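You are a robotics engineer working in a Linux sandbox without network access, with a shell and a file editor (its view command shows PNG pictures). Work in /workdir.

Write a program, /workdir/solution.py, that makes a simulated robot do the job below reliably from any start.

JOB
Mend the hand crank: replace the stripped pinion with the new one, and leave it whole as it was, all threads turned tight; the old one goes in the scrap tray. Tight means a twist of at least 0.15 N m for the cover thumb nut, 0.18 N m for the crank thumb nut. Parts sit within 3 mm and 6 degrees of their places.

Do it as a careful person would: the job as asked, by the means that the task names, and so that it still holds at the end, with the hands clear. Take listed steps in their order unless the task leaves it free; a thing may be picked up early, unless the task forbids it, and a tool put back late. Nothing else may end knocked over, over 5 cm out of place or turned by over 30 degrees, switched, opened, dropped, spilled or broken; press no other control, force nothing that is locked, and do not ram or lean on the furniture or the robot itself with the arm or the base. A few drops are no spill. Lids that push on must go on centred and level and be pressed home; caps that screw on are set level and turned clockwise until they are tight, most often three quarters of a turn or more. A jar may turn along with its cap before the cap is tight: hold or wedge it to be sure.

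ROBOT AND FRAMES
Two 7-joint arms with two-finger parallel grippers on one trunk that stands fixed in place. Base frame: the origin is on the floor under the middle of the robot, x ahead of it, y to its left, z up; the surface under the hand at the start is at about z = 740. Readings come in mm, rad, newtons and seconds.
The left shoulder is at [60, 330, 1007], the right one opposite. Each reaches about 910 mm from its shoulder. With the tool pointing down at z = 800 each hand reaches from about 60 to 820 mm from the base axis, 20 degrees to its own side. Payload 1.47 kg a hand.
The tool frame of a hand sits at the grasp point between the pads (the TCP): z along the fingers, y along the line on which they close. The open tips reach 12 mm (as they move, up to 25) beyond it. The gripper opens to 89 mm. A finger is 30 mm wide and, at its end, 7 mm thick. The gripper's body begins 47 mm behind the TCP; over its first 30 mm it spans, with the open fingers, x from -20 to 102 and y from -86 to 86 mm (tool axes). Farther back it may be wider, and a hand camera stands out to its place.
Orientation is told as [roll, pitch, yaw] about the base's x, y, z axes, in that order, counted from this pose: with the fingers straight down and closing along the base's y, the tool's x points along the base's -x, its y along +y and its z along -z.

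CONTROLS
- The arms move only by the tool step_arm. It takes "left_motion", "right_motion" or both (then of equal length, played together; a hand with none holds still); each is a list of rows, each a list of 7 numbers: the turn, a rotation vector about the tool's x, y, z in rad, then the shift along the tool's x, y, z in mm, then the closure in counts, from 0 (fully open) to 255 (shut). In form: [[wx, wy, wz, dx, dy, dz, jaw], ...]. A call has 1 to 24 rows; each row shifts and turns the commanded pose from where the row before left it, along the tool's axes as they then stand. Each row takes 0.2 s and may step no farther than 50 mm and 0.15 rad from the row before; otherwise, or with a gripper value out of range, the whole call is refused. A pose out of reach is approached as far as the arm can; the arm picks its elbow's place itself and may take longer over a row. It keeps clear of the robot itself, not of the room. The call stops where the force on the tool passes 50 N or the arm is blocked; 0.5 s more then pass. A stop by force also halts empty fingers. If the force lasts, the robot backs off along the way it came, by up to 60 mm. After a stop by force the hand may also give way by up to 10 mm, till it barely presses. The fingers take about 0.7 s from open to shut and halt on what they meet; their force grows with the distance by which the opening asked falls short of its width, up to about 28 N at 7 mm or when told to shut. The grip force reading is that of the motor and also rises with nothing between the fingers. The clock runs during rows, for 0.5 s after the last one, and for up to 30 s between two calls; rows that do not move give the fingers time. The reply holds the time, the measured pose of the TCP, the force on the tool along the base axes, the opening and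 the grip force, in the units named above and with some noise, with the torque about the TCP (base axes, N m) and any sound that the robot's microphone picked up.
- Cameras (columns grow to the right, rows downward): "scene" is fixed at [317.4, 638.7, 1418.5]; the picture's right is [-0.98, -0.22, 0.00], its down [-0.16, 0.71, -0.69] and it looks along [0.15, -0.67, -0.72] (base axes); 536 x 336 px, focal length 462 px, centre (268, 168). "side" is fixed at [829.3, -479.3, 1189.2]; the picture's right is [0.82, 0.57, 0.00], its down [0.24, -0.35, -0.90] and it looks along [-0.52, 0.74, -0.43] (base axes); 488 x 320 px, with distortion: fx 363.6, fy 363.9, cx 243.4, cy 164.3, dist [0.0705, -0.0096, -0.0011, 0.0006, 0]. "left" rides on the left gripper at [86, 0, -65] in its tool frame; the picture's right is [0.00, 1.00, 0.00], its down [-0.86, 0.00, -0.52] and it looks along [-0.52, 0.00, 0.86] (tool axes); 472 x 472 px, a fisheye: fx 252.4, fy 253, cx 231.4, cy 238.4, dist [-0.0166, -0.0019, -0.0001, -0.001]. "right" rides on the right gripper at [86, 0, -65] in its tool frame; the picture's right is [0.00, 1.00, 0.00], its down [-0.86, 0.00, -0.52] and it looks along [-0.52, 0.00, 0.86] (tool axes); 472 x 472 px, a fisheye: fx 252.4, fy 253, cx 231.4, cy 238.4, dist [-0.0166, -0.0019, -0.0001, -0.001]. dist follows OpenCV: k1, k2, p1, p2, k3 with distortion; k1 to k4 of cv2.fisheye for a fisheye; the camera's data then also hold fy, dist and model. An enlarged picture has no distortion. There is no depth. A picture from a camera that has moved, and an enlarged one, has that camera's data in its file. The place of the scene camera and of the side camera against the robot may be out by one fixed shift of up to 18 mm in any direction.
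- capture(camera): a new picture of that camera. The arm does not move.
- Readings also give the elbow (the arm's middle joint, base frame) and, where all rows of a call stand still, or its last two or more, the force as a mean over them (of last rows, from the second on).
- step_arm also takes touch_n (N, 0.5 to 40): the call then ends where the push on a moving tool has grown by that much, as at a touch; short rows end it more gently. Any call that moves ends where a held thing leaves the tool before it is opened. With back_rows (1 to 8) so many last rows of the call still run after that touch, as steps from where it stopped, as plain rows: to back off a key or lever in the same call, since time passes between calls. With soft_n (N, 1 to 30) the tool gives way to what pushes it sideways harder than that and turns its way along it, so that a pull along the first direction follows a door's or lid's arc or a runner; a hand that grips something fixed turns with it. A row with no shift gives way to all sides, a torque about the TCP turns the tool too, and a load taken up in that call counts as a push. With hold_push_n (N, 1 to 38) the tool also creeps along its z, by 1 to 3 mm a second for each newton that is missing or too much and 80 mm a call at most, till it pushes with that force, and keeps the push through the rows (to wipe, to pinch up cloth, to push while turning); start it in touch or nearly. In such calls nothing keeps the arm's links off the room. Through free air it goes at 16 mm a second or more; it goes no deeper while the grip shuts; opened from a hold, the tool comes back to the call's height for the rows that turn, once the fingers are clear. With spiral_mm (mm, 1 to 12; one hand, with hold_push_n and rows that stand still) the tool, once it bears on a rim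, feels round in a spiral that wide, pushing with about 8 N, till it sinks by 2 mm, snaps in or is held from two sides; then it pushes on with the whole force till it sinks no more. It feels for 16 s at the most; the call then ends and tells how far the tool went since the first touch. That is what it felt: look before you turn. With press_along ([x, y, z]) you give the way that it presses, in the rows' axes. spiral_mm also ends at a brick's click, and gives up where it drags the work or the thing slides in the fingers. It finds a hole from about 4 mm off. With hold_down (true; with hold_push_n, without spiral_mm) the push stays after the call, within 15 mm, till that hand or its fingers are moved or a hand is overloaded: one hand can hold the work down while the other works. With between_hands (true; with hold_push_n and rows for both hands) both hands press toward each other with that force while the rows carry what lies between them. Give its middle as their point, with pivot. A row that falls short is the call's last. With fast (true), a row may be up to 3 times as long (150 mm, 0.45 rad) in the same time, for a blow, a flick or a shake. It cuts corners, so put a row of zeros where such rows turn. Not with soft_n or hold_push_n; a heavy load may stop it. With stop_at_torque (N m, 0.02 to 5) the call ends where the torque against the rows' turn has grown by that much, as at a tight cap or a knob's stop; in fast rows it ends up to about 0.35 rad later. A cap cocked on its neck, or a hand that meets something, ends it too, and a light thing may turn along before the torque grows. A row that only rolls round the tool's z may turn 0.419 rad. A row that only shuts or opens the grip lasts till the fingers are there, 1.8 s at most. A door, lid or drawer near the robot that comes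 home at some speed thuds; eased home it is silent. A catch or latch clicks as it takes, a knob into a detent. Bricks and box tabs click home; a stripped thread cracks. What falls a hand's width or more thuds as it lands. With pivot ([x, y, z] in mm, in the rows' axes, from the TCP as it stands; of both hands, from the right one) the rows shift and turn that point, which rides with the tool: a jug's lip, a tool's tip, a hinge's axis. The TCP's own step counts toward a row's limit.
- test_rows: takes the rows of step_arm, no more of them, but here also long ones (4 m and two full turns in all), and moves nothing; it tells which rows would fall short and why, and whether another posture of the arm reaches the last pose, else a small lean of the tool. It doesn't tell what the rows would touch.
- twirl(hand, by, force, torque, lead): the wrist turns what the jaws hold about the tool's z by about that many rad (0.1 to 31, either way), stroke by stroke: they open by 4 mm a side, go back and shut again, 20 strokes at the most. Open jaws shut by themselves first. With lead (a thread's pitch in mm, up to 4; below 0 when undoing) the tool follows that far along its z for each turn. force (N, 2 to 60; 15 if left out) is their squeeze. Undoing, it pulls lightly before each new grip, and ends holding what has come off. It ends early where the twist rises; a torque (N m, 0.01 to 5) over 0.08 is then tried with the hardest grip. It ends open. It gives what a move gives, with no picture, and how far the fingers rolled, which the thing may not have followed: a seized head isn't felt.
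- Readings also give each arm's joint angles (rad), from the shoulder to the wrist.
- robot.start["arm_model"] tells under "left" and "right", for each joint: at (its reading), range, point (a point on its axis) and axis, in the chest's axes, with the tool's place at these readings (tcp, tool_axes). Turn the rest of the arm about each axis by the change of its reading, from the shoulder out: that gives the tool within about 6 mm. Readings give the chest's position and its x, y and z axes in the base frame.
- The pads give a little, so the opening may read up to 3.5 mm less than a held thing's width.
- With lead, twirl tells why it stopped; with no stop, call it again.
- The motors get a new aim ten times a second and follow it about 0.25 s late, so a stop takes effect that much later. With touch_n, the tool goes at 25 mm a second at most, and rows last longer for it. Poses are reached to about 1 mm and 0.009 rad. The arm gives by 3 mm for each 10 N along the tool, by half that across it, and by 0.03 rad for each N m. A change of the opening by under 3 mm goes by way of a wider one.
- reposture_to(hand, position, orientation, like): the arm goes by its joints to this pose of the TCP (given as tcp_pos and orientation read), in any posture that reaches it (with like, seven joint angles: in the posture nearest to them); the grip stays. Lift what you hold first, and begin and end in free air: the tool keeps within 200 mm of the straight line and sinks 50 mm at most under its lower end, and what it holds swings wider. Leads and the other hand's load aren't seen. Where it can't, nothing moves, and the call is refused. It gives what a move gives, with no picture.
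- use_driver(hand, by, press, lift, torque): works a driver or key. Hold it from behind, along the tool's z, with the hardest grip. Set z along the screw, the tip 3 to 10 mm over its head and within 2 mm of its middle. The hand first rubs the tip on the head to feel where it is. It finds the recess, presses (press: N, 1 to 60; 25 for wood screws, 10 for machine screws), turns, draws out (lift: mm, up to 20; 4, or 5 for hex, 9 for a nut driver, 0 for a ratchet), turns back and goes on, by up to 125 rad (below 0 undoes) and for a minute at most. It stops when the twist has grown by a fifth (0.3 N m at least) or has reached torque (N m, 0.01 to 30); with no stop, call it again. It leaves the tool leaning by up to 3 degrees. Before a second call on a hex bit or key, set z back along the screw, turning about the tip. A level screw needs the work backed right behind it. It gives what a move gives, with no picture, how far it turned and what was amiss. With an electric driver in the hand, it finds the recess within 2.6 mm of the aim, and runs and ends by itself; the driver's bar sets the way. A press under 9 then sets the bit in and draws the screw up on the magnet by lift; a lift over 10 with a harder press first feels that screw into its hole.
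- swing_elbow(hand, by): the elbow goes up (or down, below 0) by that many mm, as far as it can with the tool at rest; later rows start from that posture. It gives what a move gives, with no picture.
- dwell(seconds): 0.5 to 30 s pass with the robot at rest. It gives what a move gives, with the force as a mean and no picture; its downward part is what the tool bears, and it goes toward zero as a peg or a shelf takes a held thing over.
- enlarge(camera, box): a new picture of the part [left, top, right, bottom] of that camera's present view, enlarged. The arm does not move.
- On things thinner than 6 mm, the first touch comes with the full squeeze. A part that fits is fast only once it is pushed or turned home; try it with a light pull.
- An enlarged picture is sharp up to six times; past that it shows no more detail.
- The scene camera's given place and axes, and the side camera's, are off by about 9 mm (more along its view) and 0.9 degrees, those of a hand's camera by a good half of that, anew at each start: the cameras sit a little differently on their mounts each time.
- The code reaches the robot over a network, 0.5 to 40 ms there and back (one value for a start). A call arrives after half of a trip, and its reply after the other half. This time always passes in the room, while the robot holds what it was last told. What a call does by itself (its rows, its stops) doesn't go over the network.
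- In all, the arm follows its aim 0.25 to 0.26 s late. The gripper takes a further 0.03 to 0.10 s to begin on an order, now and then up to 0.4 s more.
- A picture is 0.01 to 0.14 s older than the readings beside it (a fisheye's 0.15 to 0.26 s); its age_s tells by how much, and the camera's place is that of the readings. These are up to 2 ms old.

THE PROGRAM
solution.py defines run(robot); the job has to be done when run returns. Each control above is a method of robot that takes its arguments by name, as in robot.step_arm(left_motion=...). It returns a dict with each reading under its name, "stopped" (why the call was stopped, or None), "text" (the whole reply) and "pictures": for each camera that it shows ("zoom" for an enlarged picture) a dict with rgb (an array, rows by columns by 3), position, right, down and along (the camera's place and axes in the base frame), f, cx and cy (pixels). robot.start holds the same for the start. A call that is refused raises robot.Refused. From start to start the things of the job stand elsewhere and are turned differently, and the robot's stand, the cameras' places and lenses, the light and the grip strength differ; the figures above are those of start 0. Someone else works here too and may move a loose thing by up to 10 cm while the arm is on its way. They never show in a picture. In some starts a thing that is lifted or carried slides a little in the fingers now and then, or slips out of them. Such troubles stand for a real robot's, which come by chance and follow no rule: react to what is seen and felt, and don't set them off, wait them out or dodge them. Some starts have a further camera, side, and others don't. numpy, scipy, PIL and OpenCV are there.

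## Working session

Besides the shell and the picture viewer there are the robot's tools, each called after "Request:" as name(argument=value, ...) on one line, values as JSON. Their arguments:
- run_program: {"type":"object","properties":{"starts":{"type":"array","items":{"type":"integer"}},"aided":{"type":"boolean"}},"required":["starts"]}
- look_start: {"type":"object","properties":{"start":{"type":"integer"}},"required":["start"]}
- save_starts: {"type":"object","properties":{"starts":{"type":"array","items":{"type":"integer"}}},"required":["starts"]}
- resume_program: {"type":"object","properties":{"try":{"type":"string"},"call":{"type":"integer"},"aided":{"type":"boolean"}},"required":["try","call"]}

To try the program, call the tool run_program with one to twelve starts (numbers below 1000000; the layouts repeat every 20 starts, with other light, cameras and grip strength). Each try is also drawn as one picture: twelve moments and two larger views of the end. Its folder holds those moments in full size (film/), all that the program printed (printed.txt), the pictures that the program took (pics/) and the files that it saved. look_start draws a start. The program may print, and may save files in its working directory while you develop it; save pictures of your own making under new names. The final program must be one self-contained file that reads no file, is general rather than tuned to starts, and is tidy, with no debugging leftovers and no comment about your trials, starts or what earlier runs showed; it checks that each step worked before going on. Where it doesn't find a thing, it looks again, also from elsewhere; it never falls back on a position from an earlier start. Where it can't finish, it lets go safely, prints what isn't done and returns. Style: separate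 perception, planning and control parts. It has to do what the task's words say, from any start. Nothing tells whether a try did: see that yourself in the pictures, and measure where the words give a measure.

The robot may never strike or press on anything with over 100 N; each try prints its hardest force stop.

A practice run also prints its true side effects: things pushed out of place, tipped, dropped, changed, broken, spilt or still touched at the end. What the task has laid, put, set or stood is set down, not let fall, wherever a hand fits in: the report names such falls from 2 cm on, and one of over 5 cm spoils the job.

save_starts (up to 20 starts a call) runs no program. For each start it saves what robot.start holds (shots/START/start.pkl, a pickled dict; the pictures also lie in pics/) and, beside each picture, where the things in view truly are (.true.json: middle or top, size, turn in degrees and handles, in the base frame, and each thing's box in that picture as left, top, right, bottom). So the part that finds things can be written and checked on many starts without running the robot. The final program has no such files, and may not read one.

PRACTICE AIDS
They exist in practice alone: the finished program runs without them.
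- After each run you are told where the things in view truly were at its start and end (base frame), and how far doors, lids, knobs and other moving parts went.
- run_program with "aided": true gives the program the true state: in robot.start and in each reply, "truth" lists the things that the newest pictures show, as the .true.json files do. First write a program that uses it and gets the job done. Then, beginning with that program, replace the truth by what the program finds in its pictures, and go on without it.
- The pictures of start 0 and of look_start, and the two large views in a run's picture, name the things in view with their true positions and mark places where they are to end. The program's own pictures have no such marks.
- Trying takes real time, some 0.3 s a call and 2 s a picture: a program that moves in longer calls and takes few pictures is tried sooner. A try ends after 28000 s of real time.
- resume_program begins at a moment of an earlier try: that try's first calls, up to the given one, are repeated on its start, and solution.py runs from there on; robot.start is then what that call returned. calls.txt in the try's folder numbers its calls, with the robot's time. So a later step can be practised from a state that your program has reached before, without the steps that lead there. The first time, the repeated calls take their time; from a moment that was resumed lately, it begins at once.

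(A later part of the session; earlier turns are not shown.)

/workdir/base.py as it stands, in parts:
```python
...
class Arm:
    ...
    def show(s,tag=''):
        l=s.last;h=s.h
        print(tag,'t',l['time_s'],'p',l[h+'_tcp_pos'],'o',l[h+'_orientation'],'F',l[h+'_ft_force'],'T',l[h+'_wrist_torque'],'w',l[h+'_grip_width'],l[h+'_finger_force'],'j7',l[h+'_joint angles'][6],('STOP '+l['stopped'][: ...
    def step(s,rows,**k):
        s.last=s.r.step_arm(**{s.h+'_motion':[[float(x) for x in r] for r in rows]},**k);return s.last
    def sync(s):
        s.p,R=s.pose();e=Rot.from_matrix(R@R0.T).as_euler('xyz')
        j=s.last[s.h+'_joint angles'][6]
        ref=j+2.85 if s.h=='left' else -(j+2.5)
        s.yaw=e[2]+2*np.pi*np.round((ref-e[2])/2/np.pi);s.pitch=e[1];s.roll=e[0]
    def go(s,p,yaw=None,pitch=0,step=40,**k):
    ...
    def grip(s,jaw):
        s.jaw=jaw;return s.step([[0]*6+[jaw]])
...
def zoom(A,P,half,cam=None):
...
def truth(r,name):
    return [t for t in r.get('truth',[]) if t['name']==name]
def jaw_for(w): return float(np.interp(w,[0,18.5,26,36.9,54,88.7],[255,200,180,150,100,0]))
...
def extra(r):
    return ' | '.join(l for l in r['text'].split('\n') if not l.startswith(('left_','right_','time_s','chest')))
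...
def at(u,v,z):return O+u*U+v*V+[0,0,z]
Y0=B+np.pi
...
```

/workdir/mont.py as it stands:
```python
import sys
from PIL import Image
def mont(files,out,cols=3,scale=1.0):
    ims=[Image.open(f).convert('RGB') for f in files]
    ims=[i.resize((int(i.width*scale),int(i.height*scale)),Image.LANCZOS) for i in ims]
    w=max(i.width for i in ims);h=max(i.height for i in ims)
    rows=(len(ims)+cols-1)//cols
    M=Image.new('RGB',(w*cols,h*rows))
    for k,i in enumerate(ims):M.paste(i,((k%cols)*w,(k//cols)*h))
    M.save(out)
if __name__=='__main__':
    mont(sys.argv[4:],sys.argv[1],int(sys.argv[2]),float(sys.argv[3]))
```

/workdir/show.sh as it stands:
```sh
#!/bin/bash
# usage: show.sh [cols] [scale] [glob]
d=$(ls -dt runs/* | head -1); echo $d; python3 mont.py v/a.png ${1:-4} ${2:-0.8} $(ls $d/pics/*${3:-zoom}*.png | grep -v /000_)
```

```bash
cd /workdir; ./show.sh 4 1; d=$(ls -dt runs/* | head -1); tail -3 $d/calls.txt; head -32 $d/printed.txt | cut -c1-200
```

```text
runs/008_start0
131 569.3 s step_arm
132 569.3 s enlarge
133 569.3 s enlarge
  back t 269.8 p [446.7, 172.2, 828.2] o [0.004, 0.0, 0.925] F [-0.8, -1.3, 0.0] T [0.02, 0.02, 0.02] w 24.8 28.1 j7 -2.34 
  turn t 272.9 p [446.8, 172.5, 829.0] o [0.002, 0.005, 0.044] F [0.0, 1.1, 0.4] T [-0.07, 0.01, -0.04] w 24.8 27.8 j7 2.698 
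  back t 277.5 p [447.2, 172.4, 829.3] o [0.005, 0.0, 0.928] F [1.5, 0.4, 0.0] T [0.02, -0.05, 0.01] w 24.8 27.7 j7 -2.349 
  turn t 280.6 p [446.9, 172.4, 830.4] o [-0.002, 0.0, 0.049] F [0.0, -0.3, 0.4] T [0.02, -0.02, 0.01] w 24.8 27.9 j7 2.7 
  back t 285.0 p [446.6, 171.9, 830.4] o [0.003, 0.0, 0.927] F [-0.3, -0.1, -0.6] T [-0.06, 0.0, -0.04] w 24.8 27.4 j7 -2.36 
  turn t 288.1 p [446.3, 172.7, 831.2] o [0.002, 0.009, -0.147] F [-0.2, 2.7, 0.0] T [0.08, 0.03, 0.01] w 24.8 27.8 j7 2.508 
   T cover thumb nut [447.0, 172.0, 809.0] [25.0, 25.0, 14.0] -169.0 0 [802.0, 816.0]
   T cover thumb nut [521.0, 208.0, 806.0] [25.0, 25.0, 14.0] -64.0 0 [799.0, 813.0]
twirl t 360.5 p [446.3, 172.7, 834.2] o [-0.011, 0.007, 0.023] F [-0.3, 0.0, 0.4] T [0.01, -0.01, -0.01] w 37.5 0.1 j7 2.775 
    fingers rolled: -15.882 | strokes: 6
   T cover thumb nut [447.0, 172.0, 811.0] [25.0, 25.0, 14.0] 19.0 0 [804.0, 818.0]
   T cover thumb nut [520.0, 208.0, 806.0] [25.0, 25.0, 14.0] -64.0 0 [799.0, 813.0]
twirl t 390.6 p [446.6, 172.9, 840.6] o [-0.014, 0.009, 0.019] F [-0.2, -0.4, -0.9] T [-0.02, 0.03, -0.01] w 24.7 27.7 j7 2.787 STOP it has come off its thread and is still held
    fingers rolled: -6.283 | strokes: 3 | stopped: it has come off its thread and is still held
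   T cover thumb nut [447.0, 173.0, 818.0] [25.0, 25.0, 14.0] 17.0 1 [810.0, 825.0]
   T cover thumb nut [520.0, 208.0, 806.0] [25.0, 25.0, 14.0] -64.0 0 [799.0, 813.0]
down t 402.9 p [330.2, 219.9, 782.1] o [0.002, 0.004, 2.501] F [0.2, -0.2, 0.3] T [0.0, -0.01, -0.04] w 24.7 27.9 j7 -0.492 STOP stopped in row 5 (left hand): the force on the tool changed by as much 
 t 409.7 p [520.6, 208.1, 828.7] o [-0.002, -0.005, 2.002] F [0.0, 0.5, -0.2] T [0.04, -0.01, -0.03] w 35.5 0.0 j7 -0.747 
  back t 412.4 p [520.6, 208.1, 829.1] o [0.005, 0.0, 0.046] F [0.6, -2.2, 0.0] T [-0.01, 0.01, 0.01] w 24.7 28.0 j7 -2.59 
  turn t 415.6 p [520.5, 208.3, 829.9] o [0.0, 0.0, -0.836] F [-0.5, -1.5, -1.0] T [-0.04, -0.03, -0.03] w 24.7 27.0 j7 2.574 
  back t 420.4 p [521.2, 208.4, 830.2] o [0.005, 0.003, 0.175] F [0.2, -1.0, -0.5] T [0.03, -0.01, -0.01] w 24.6 28.4 j7 -2.478 
  turn t 423.6 p [520.9, 207.9, 830.8] o [0.0, 0.002, -0.709] F [-0.4, -2.0, -2.1] T [0.05, 0.03, -0.01] w 24.6 27.9 j7 2.697 
  back t 428.5 p [521.0, 208.2, 831.3] o [0.002, 0.002, 0.172] F [0.4, -2.0, -0.2] T [0.02, -0.01, -0.03] w 24.9 27.9 j7 -2.517 
  turn t 431.6 p [521.0, 208.0, 832.3] o [0.0, 0.004, -0.7] F [0.5, -4.2, -2.6] T [-0.17, 0.06, 0.0] w 24.9 27.6 j7 2.698 
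  back t 436.8 p [521.0, 208.4, 833.4] o [0.004, -0.002, 0.178] F [0.9, -1.7, 1.0] T [-0.02, -0.03, -0.03] w 24.9 28.1 j7 -2.548 
  turn t 439.7 p [520.8, 208.2, 834.0] o [-0.002, 0.0, -1.302] F [0.8, -2.7, -1.3] T [-0.04, -0.03, 0.03] w 24.9 27.8 j7 2.096 
   T cover thumb nut [330.0, 220.0, 759.0] [25.0, 25.0, 14.0] 159.0 0 [752.0, 766.0]
   T cover thumb nut [521.0, 208.0, 809.0] [25.0, 25.0, 14.0] 61.0 0 [802.0, 816.0]
twirl t 512.5 p [521.1, 208.4, 836.5] o [-0.016, 0.004, -0.597] F [0.2, -0.5, 0.4] T [0.0, -0.01, -0.01] w 38.1 0.1 j7 2.751 
    fingers rolled: -16.406 | strokes: 6
   T cover thumb nut [330.0, 220.0, 759.0] [25.0, 25.0, 14.0] 159.0 0 [752.0, 766.0]
   T cover thumb nut [521.0, 209.0, 812.0] [25.0, 25.0, 14.0] -79.0 0 [805.0, 819.0]
```

View /workdir/v/a.png

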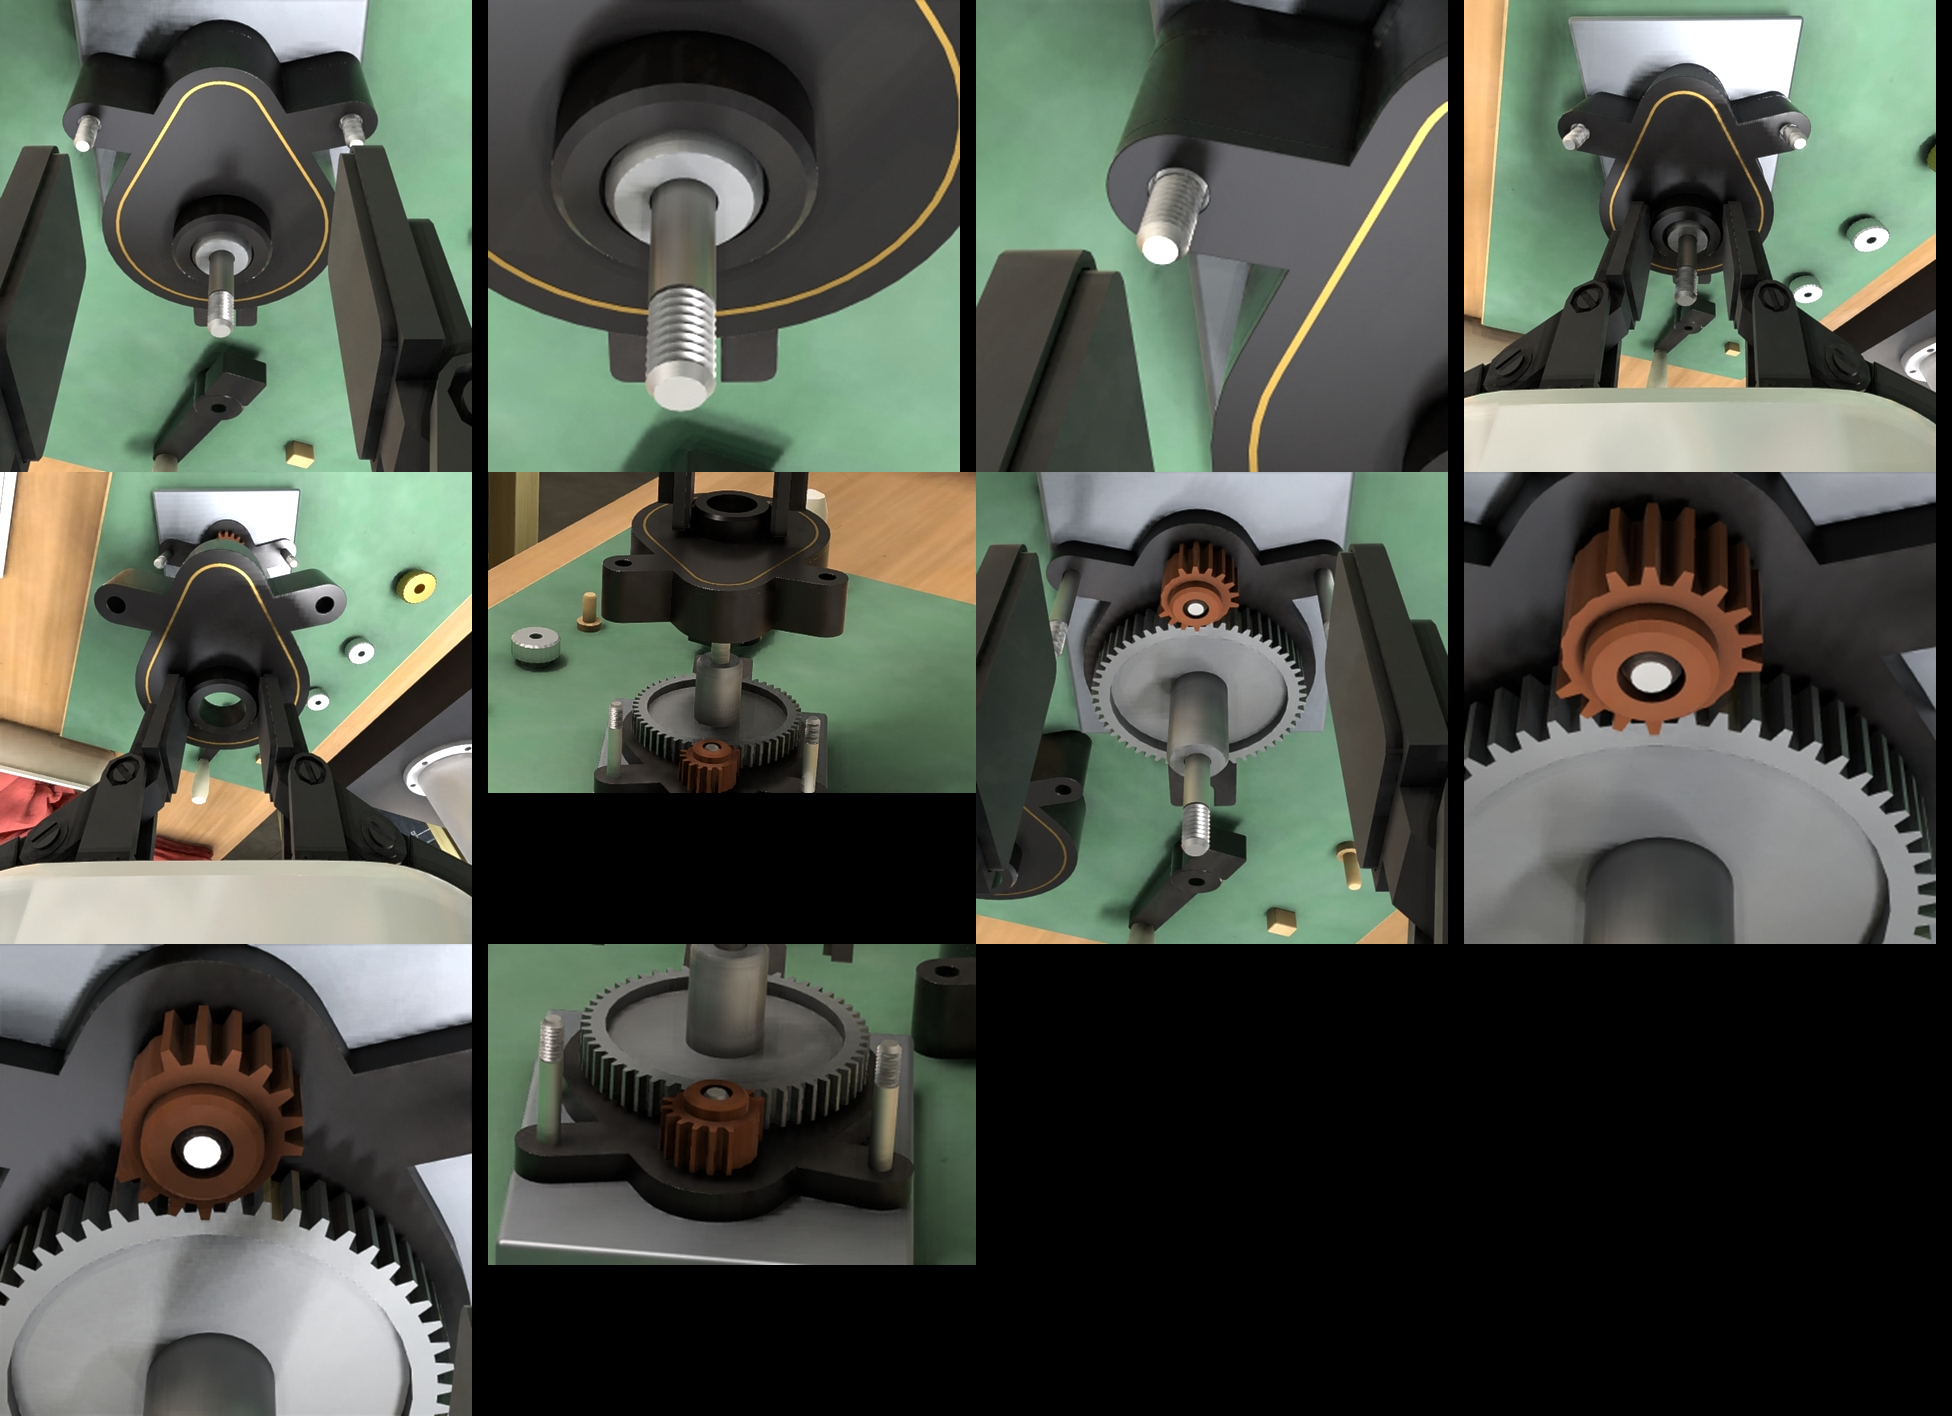

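```bash
cd /workdir; cat > prog.py <<'E'
def T(L,name,near=None):
    r=L.r.capture(camera='left');ts=truth(r,name)
    if near is not None: ts.sort(key=lambda t:np.hypot(*(np.array(t['centre'][:2])-near[:2])))
    t=ts[0];print('   T',name,t['centre'],t['yaw'],t['tilt'],t['foot_top_z']);return np.array(t['centre'])
def probe(L,z,n=4):
    p=L.p.copy();p[2]=z
    L.go(p,step=1.5,touch_n=n);L.show('probe')
def run(robot):
    L=Arm(robot,'left');L.sync();L.jaw=jaw_for(35)
    L.go(at(53,0,840),Y0);L.go(at(53,0,807),step=3,touch_n=4);L.show();zoom(L,at(48,0,790),25)
    L.grip(255);L.show();L.go(at(53,0,840),step=3,touch_n=10);L.show();T(L,'stripped pinion');zoom(L,at(48,0,823),25)
    L.go(at(53,0,900));L.go([500,-89,900],np.pi/2);L.go([500,-89,795],step=25);probe(L,775,3);L.grip(jaw_for(35));L.go([500,-89,900]);T(L,'stripped pinion')
    L.go(at(134,0,870),Y0);zoom(L,at(48,0,790),20);zoom(L,at(30,0,790),60)
    P=np.array([500,78,0])+5*U
    L.go(P+80*U+[0,0,850],Y0);zoom(L,[500,78,764],20)
    L.go(P+[0,0,800],Y0);L.go(P+[0,0,781],step=3,touch_n=4);L.grip(255);L.show();zoom(L,[500,78,764],25)
    L.go(P+[0,0,900]);L.go(at(53,0,900));L.go(at(53,0,828),step=20);L.show();T(L,'new pinion');zoom(L,at(48,0,805),25)
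    probe(L,800);T(L,'new pinion')
    L.step([[0]*6+[255]]*3,hold_push_n=10,spiral_mm=3);L.sync();L.show('spiral');print(extra(L.last));T(L,'new pinion')
    L.grip(jaw_for(35));L.go(at(53,0,900));L.go(at(134,0,870),Y0);zoom(L,at(48,0,790),20);T(L,'new pinion');T(L,'large gear')
    # cover
    L.jaw=jaw_for(48)
    L.go(at(134,0,930));C=np.array([501.7,380.5,0])
    L.go(C+[0,0,930]);L.go(C+[0,0,830]);L.go(C+[0,0,802],step=3,touch_n=4);L.grip(255);L.show()
    L.go(C+[0,0,905]);L.go(at(0,0,905));L.go(at(0,0,865),step=5,touch_n=4);L.show();T(L,'gear cover');zoom(L,at(30,0,830),70)
    probe(L,820);T(L,'gear cover')
    L.step([[0]*6+[255]]*3,hold_push_n=10,spiral_mm=3);L.sync();L.show('spiral');print(extra(L.last));T(L,'gear cover')
    L.grip(jaw_for(48));L.go(at(0,0,900));T(L,'gear cover')
    # nut
    L.jaw=jaw_for(36);N=np.array([330,220,0])
    L.go(N+[0,0,900]);L.go(N+[0,0,800]);L.go(N+[0,0,782],step=3,touch_n=4);L.grip(255);L.show()
    L.go(N+[0,0,900]);L.go(at(46,-41,900),4.8);L.go(at(46,-41,848),step=10);L.show();T(L,'cover thumb nut',at(46,-41,0))
E
cat base.py prog.py > solution.py
```

```text
(no output)
```

Request:
resume_program(try="008_start0", call=133, aided=true)

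```text
start 0: the program ran to its end; ended at 671 s after 63 calls; force stops 1, the hardest at 50 N; side effects: hc cover is still touched; hc nut is still touched; picture: runs/009_start0/film.png
truly, at the start (base frame, mm): hand crank body middle [464.0, 231.0, 796.0], turned -64.0 degrees; new pinion middle [500.0, 78.0, 760.0], turned 137.0 degrees; gear cover middle [469.0, 221.0, 793.0], turned -64.0 degrees; crank arm middle [453.0, 254.0, 843.0], turned -64.0 degrees; cover thumb nut middle [447.0, 173.0, 806.0], turned -64.0 degrees; cover thumb nut middle [521.0, 208.0, 806.0], turned -64.0 degrees; crank thumb nut middle [464.0, 232.0, 835.0], turned -64.0 degrees; scrap top [500.0, -89.0, 756.0], turned 104.0 degrees; scrap tray middle [500.0, -89.0, 763.0], turned 104.0 degrees; hand crank board middle [425.0, 90.0, 755.0], turned -90.0 degrees; hand crank leaflet middle [725.0, 82.0, 873.0], turned -96.0 degrees
truly, at the end (base frame, mm): hand crank body middle [464.0, 231.0, 796.0], turned -64.0 degrees; large gear middle [464.0, 232.0, 795.0], turned -64.0 degrees; new pinion middle [503.0, 142.0, 764.0], turned -155.0 degrees; gear cover middle [467.0, 218.0, 827.0], turned -65.0 degrees; crank arm middle [399.0, 399.0, 782.0], turned -90.0 degrees; cover thumb nut middle [449.0, 169.0, 840.0], turned -42.0 degrees; cover thumb nut middle [331.0, 291.0, 759.0], turned -80.0 degrees; crank thumb nut middle [330.0, 150.0, 759.0], turned -59.0 degrees; stripped pinion middle [502.0, -44.0, 764.0], turned -89.0 degrees; scrap top [502.0, -84.0, 756.0], turned 103.0 degrees; hand crank board middle [425.0, 90.0, 755.0], turned -90.0 degrees; scrap tray middle [502.0, -84.0, 763.0], turned 103.0 degrees; hand crank leaflet middle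 [725.0, 82.0, 873.0], turned -96.0 degrees
.421 STOP stopped in row 6 (left hand): the force on the tool changed by as much as was as
   T stripped pinion [502.0, -44.0, 764.0] -89.0 0 [756.0, 772.0]
 t 597.4 p [501.2, 79.6, 777.2] o [-0.002, -0.002, 2.021] F [-0.6, -1.3, 1.7] T [-0.01, 0.04, 0.0] w 23.6 27.8 j7 0.195 
 t 601.6 p [487.2, 183.8, 827.3] o [0.003, -0.002, 2.019] F [0.0, 0.2, -1.1] T [0.02, -0.01, -0.01] w 23.6 27.8 j7 0.063 
   T new pinion [487.0, 183.0, 810.0] 137.0 0 [802.0, 818.0]
probe t 603.8 p [487.8, 183.7, 819.2] o [0.003, -0.002, 2.019] F [0.1, -0.5, 0.0] T [-0.02, 0.02, 0.01] w 23.6 27.7 j7 0.063 STOP stopped in row 8 (left hand): the force on the tool changed by as much as was as
   T new pinion [488.0, 183.0, 802.0] 137.0 0 [794.0, 810.0]
spiral t 620.9 p [487.8, 180.8, 818.7] o [0.0, 0.007, 1.998] F [2.0, -0.9, 6.5] T [0.05, -0.06, -0.03] w 23.6 28.3 j7 0.037 
left joints allow a turn about the tool's z of: [3.142, -3.665] | the left tool went since the first touch: [-0.1, -2.7, -0.7] | stops so far: 1, the hardest at 50 N
   T new pinion [488.0, 180.0, 801.0] 136.0 4 [793.0, 810.0]
   T new pinion [503.0, 142.0, 764.0] -155.0 90 [748.0, 780.0]
   T large gear [464.0, 232.0, 795.0] -64.0 0 [778.0, 812.0]
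 t 632.6 p [495.9, 382.3, 799.8] o [0.0, -0.005, 2.045] F [1.1, 0.1, 2.8] T [-0.06, 0.11, 0.02] w 34.1 28.2 j7 -0.335 
 t 637.2 p [461.2, 231.3, 860.4] o [0.0, -0.009, 2.044] F [0.6, -0.6, -3.0] T [0.07, 0.02, -0.03] w 34.1 27.6 j7 0.016 
   T gear cover [469.0, 216.0, 830.0] -63.0 0 [812.0, 847.0]
probe t 638.9 p [461.4, 231.6, 857.5] o [0.0, -0.006, 2.044] F [0.2, -0.3, -2.0] T [0.05, 0.04, 0.03] w 34.1 27.8 j7 0.014 STOP stopped in row 5 (left hand): the force on the tool changed by as much as was as
   T gear cover [469.0, 216.0, 827.0] -63.0 0 [809.0, 844.0]
spiral t 656.0 p [460.5, 232.1, 854.8] o [-0.003, 0.009, 2.002] F [0.4, 1.4, 5.2] T [-0.24, -0.26, 0.07] w 34.1 27.8 j7 -0.038 
left joints allow a turn about the tool's z of: [2.967, -4.712] | the left tool went since the first touch: [-1.5, 0.5, -2.3] | stops so far: 1, the hardest at 50 N
   T gear cover [468.0, 216.0, 825.0] -65.0 5 [803.0, 846.0]
   T gear cover [465.0, 221.0, 818.0] -65.0 16 [787.0, 850.0]
 t 663.6 p [327.5, 218.9, 779.2] o [0.007, -0.016, 2.016] F [0.8, 0.2, 0.3] T [-0.02, 0.03, 0.03] w 24.7 28.4 j7 0.204 
 t 671.1 p [449.1, 167.3, 857.9] o [0.0, 0.01, -1.473] F [-4.9, -0.7, 32.7] T [0.23, 0.04, 0.06] w 24.7 27.4 j7 2.566 
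   T cover thumb nut [449.0, 169.0, 840.0] -42.0 1 [833.0, 847.0]
```

```bash
cd /workdir; ./show.sh 5 0.8; d=$(ls -dt runs/* | head -1); tail -1 $d/calls.txt; head -14 $d/printed.txt | cut -c1-200
```

```text
runs/009_start0
196 671.1 s capture
 t 576.0 p [487.9, 182.6, 807.4] o [0.003, -0.002, 2.021] F [0.0, -0.3, 0.3] T [-0.01, 0.0, 0.01] w 34.5 0.0 j7 -0.967 
 t 577.0 p [487.7, 182.6, 807.3] o [0.003, -0.002, 2.021] F [0.0, -0.5, 0.9] T [0.0, 0.04, 0.04] w 23.7 28.3 j7 -0.967 
 t 579.7 p [488.1, 182.9, 840.8] o [0.003, -0.002, 2.021] F [0.2, 0.6, -0.9] T [0.0, -0.01, 0.02] w 23.7 28.1 j7 -0.901 
   T stripped pinion [485.0, 189.0, 820.0] -64.0 0 [812.0, 828.0]
probe t 587.7 p [499.0, -51.1, 789.0] o [0.004, 0.0, 1.637] F [0.7, 1.2, 1.0] T [-0.01, -0.02, -0.02] w 23.7 27.5 j7 -0.421 STOP stopped in row 6 (left hand): the force on the tool changed by as much 
   T stripped pinion [502.0, -44.0, 764.0] -89.0 0 [756.0, 772.0]
 t 597.4 p [501.2, 79.6, 777.2] o [-0.002, -0.002, 2.021] F [-0.6, -1.3, 1.7] T [-0.01, 0.04, 0.0] w 23.6 27.8 j7 0.195 
 t 601.6 p [487.2, 183.8, 827.3] o [0.003, -0.002, 2.019] F [0.0, 0.2, -1.1] T [0.02, -0.01, -0.01] w 23.6 27.8 j7 0.063 
   T new pinion [487.0, 183.0, 810.0] 137.0 0 [802.0, 818.0]
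probe t 603.8 p [487.8, 183.7, 819.2] o [0.003, -0.002, 2.019] F [0.1, -0.5, 0.0] T [-0.02, 0.02, 0.01] w 23.6 27.7 j7 0.063 STOP stopped in row 8 (left hand): the force on the tool changed by as much
   T new pinion [488.0, 183.0, 802.0] 137.0 0 [794.0, 810.0]
spiral t 620.9 p [487.8, 180.8, 818.7] o [0.0, 0.007, 1.998] F [2.0, -0.9, 6.5] T [0.05, -0.06, -0.03] w 23.6 28.3 j7 0.037 
left joints allow a turn about the tool's z of: [3.142, -3.665] | the left tool went since the first touch: [-0.1, -2.7, -0.7] | stops so far: 1, the hardest at 50 N
   T new pinion [488.0, 180.0, 801.0] 136.0 4 [793.0, 810.0]
```

View /workdir/v/a.png

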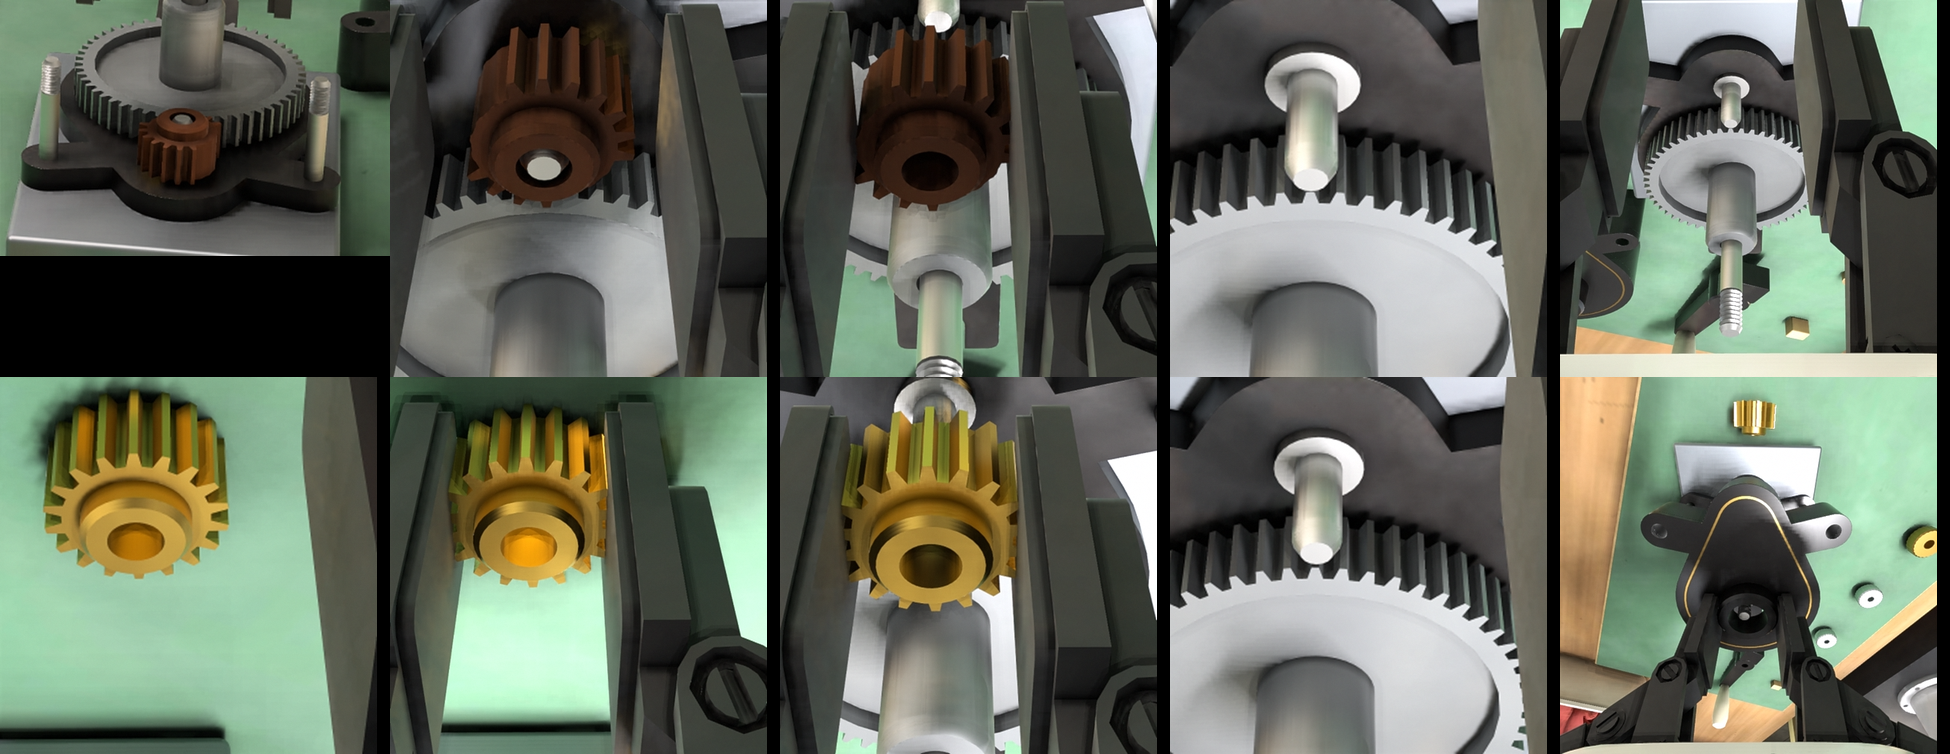

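```bash
cd /workdir; cat > arm.py <<'E'
import numpy as np, cv2, pickle, os
from scipy.spatial.transform import Rotation

DOWN = np.diag([-1.0, 1.0, -1.0])
OPENINGS = [0, 18.5, 26, 36.9, 54, 88.7]
CLOSURES = [255, 200, 180, 150, 100, 0]
TIP_REACH = [24.3, 25.4, 25.1, 24.5, 22.2, 12.5]
def wrap(a): return (a+np.pi)%(2*np.pi)-np.pi
def tool_axes(angles):
    return Rotation.from_euler('xyz', angles).as_matrix() @ DOWN
def closure(w): return float(np.interp(w,OPENINGS,CLOSURES))
def tip_reach(w): return float(np.interp(w,OPENINGS,TIP_REACH))
class Arm:
    def __init__(self, robot, hand):
        self.robot, self.hand = robot, hand
        self.reply = robot.start
        self.jaw = 0.0
        self.resync()
    def read(self,name): return self.reply[self.hand+'_'+name]
    @property
    def position(self): return np.array(self.read('tcp_pos'),float)
    @property
    def axes(self): return tool_axes(self.read('orientation'))
    @property
    def wrist(self): return self.read('joint angles')[6]
    def resync(self):
        self.aim=self.position; self.angles=np.array(self.read('orientation'),float)
    def show(s,tag=''):
        l=s.reply;h=s.hand
        print(tag,'t',l['time_s'],'p',l[h+'_tcp_pos'],'o',l[h+'_orientation'],'F',l[h+'_ft_force'],'T',l[h+'_wrist_torque'],'w',l[h+'_grip_width'],l[h+'_finger_force'],'j7',s.wrist,'elb',l[h+'_elbow'][2],('STOP '+l['stopped'][:110]) if l['stopped'] else '')
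    def rows(self,rows,**options):
        self.reply=self.robot.step_arm(**{self.hand+'_motion':[[float(x) for x in r] for r in rows]},**options)
        return self.reply['stopped']
    def turn_to(self,yaw,position):
        sx,sy=60,330 if self.hand=='left' else -330
        swing=wrap(np.arctan2(position[1]-sy,position[0]-sx)-np.arctan2(self.aim[1]-sy,self.aim[0]-sx))
        sign=1 if self.hand=='left' else -1
        turn=wrap(yaw-self.angles[2])
        return min((turn-2*np.pi,turn,turn+2*np.pi),key=lambda t:abs(self.wrist+sign*(t-swing)))
    def line(self,position,yaw=None,pitch=0.,step=45.,near=False,**options):
        position=np.array(position,float)
        turn=0 if yaw is None else (wrap(yaw-self.angles[2]) if near else self.turn_to(yaw,position))
        a=self.angles;b=np.array([0,pitch,a[2]+turn])
        n=int(max(1,np.ceil(np.linalg.norm(position-self.aim)/step),np.ceil(np.linalg.norm(b-a)/.145)))
        rows=[]
        for i in range(n):
            Ra,Rb=tool_axes(a+(b-a)*i/n),tool_axes(a+(b-a)*(i+1)/n)
            rows.append([*Rotation.from_matrix(Ra.T@Rb).as_rotvec(),*(Ra.T@(position-self.aim)/n),self.jaw])
        self.aim,self.angles=position,b
        for i in range(0,n,24):
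            if self.rows(rows[i:i+24],**options):
                self.resync();return self.reply['stopped']
        if np.linalg.norm(self.position-self.aim)>2.5 or Rotation.from_matrix(self.axes.T@tool_axes(b)).magnitude()>.025:
            self.show('  (resync) aim %s'%self.aim.round(1));self.resync()
    def move(self,position,yaw=None,pitch=0.,tol=3,**k):
        position=np.array(position,float)
        st=self.line(position,yaw,pitch,**k)
        for i in range(3):
            if st or np.linalg.norm(self.position-position)<tol:break
            e=position-self.position
            self.aim=self.position
            st=self.line(position,yaw,pitch,near=True)
            if tol<1:print('     fine',e.round(1),'->',(position-self.position).round(1))
        return st
    def grip(self,width):
        self.jaw=closure(width);self.rows([[0]*6+[self.jaw]])
CAMP=np.array([86,0,-65.]);CAMR=np.array([[0,1,0],[-.8572,0,-.515],[-.515,0,.8572]])
def project(pic,P):
    q=np.array([pic['right'],pic['down'],pic['along']])@(np.array(P,float)-pic['position'])
    r=np.hypot(q[0],q[1])+1e-12
    t=np.arctan2(r,q[2]);k=pic['dist'];d=t*(1+k[0]*t**2+k[1]*t**4+k[2]*t**6+k[3]*t**8)
    return np.array([pic['cx']+pic['f']*d*q[0]/r,pic['cy']+pic['fy']*d*q[1]/r])
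LOG=[]
def keep(A,tag,r,key):
    pic=dict(r['pictures'][key]);pic.update(tag=tag,tcp=np.array(r[A.hand+'_tcp_pos']),ori=np.array(r[A.hand+'_orientation']),truth=r.get('truth'),width=r[A.hand+'_grip_width'])
    LOG.append(pic);pickle.dump(LOG,open('log.pkl','wb'));A.reply=r;return pic
def capture(A,tag):
    pic=keep(A,tag,A.robot.capture(camera=A.hand),A.hand);A.lens=pic;return pic
def zoom(A,tag,P,half):
    pic=dict(A.lens);p,R=A.position,A.axes;pic['position']=p+R@CAMP
    pic['right'],pic['down'],pic['along']=(R@CAMR.T).T
    c=project(pic,P);h=half*pic['f']/np.linalg.norm(np.array(P)-pic['position'])
    H,W=pic['rgb'].shape[:2]
    b=[max(0,c[0]-h),max(0,c[1]-h),min(W,c[0]+h),min(H,c[1]+h)]
    return keep(A,tag,A.robot.enlarge(camera=A.hand,box=[int(round(x)) for x in b]),'zoom')
def find(pic,name):
    t=[t for t in pic['truth'] or [] if t['name']==name]
    return t[0] if t else None
def heading(a):return np.array([np.cos(a),np.sin(a),0])
E
cat > prog.py <<'E'
def run(robot):
    L=Arm(robot,'left');R=Arm(robot,'right')
    p=R.position;az=np.arctan2(p[1]+330,p[0]-60)
    R.move([60+330*np.cos(-.7),-330+330*np.sin(-.7),1060],-.7-az,near=True);R.show('R')
    L.resync()
    th={t['name']:t for t in robot.start['truth']}
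    m=np.array(th['hand crank board']['centre'])
    for dy in (170,-170):
        L.move([m[0]-10,m[1]+dy,1010],np.pi);L.show();pic=capture(L,'survey')
        th.update({t['name']:t for t in pic['truth']})
    O=np.array(th['crank thumb nut']['centre']);O[2]=0;B=np.radians(th['hand crank body']['yaw']);Y0=B+np.pi
    C=O+15*heading(B)
    for yaw,pitch,cz,off in [(Y0+np.pi,0,985,10),(Y0+np.pi/2,.45,1000,0),(Y0+np.pi/4,-.3,960,70),(Y0-.6,0,975,30),(Y0,0,975,0)]:
        cam=C+[0,0,cz]-off*heading(yaw)
        p=cam-tool_axes([0,pitch,yaw])@CAMP
        L.move([p[0],p[1],max(p[2],905)],yaw,pitch);L.show('cal');zoom(L,'cal',C+[0,0,805],65)
    P=np.array(th['new pinion']['centre']);P[2]=0
    L.jaw=closure(38)
    yaw=np.pi/2
    for k in range(3):
        L.move(P+[0,0,920]+70*heading(yaw),yaw);L.move(P+[0,0,850]+70*heading(yaw),yaw)
        t=find(capture(L,'pin_wide'),'new pinion');print('pinion',t['centre'],t['tilt']);P=np.array(t['centre']);P[2]=0
        if k==0:zoom(L,'pin',P+[0,0,764],22)
        L.move(P+[0,0,850]);L.move(P+[0,0,800],tol=.45);L.line(P+[0,0,781],step=5,touch_n=5);L.show('at');L.grip(0);L.show('held')
        if k==0:zoom(L,'pin_held',P+[0,0,764],22)
        for q in [P+[0,0,830],P+[0,0,900],P+[-50,60,900],P+[0,0,900],P+[0,0,795]]:
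            L.line(q);
            if L.reply['stopped']:L.show('!!!');print(L.reply['text'][-300:]);break
        t=find(zoom(L,'pin_held2',L.position-[0,0,17],22),'new pinion');L.show('after')
        if t:print('   in hand',(np.array(t['centre'])-L.position).round(1),t['tilt'])
        if L.read('grip_width')>10:L.line(P+[0,0,770],step=2,touch_n=3);L.show('set')
        L.grip(38);L.line(L.aim+[0,0,50])
E
cat arm.py prog.py > solution.py
```

```text
(no output)
```

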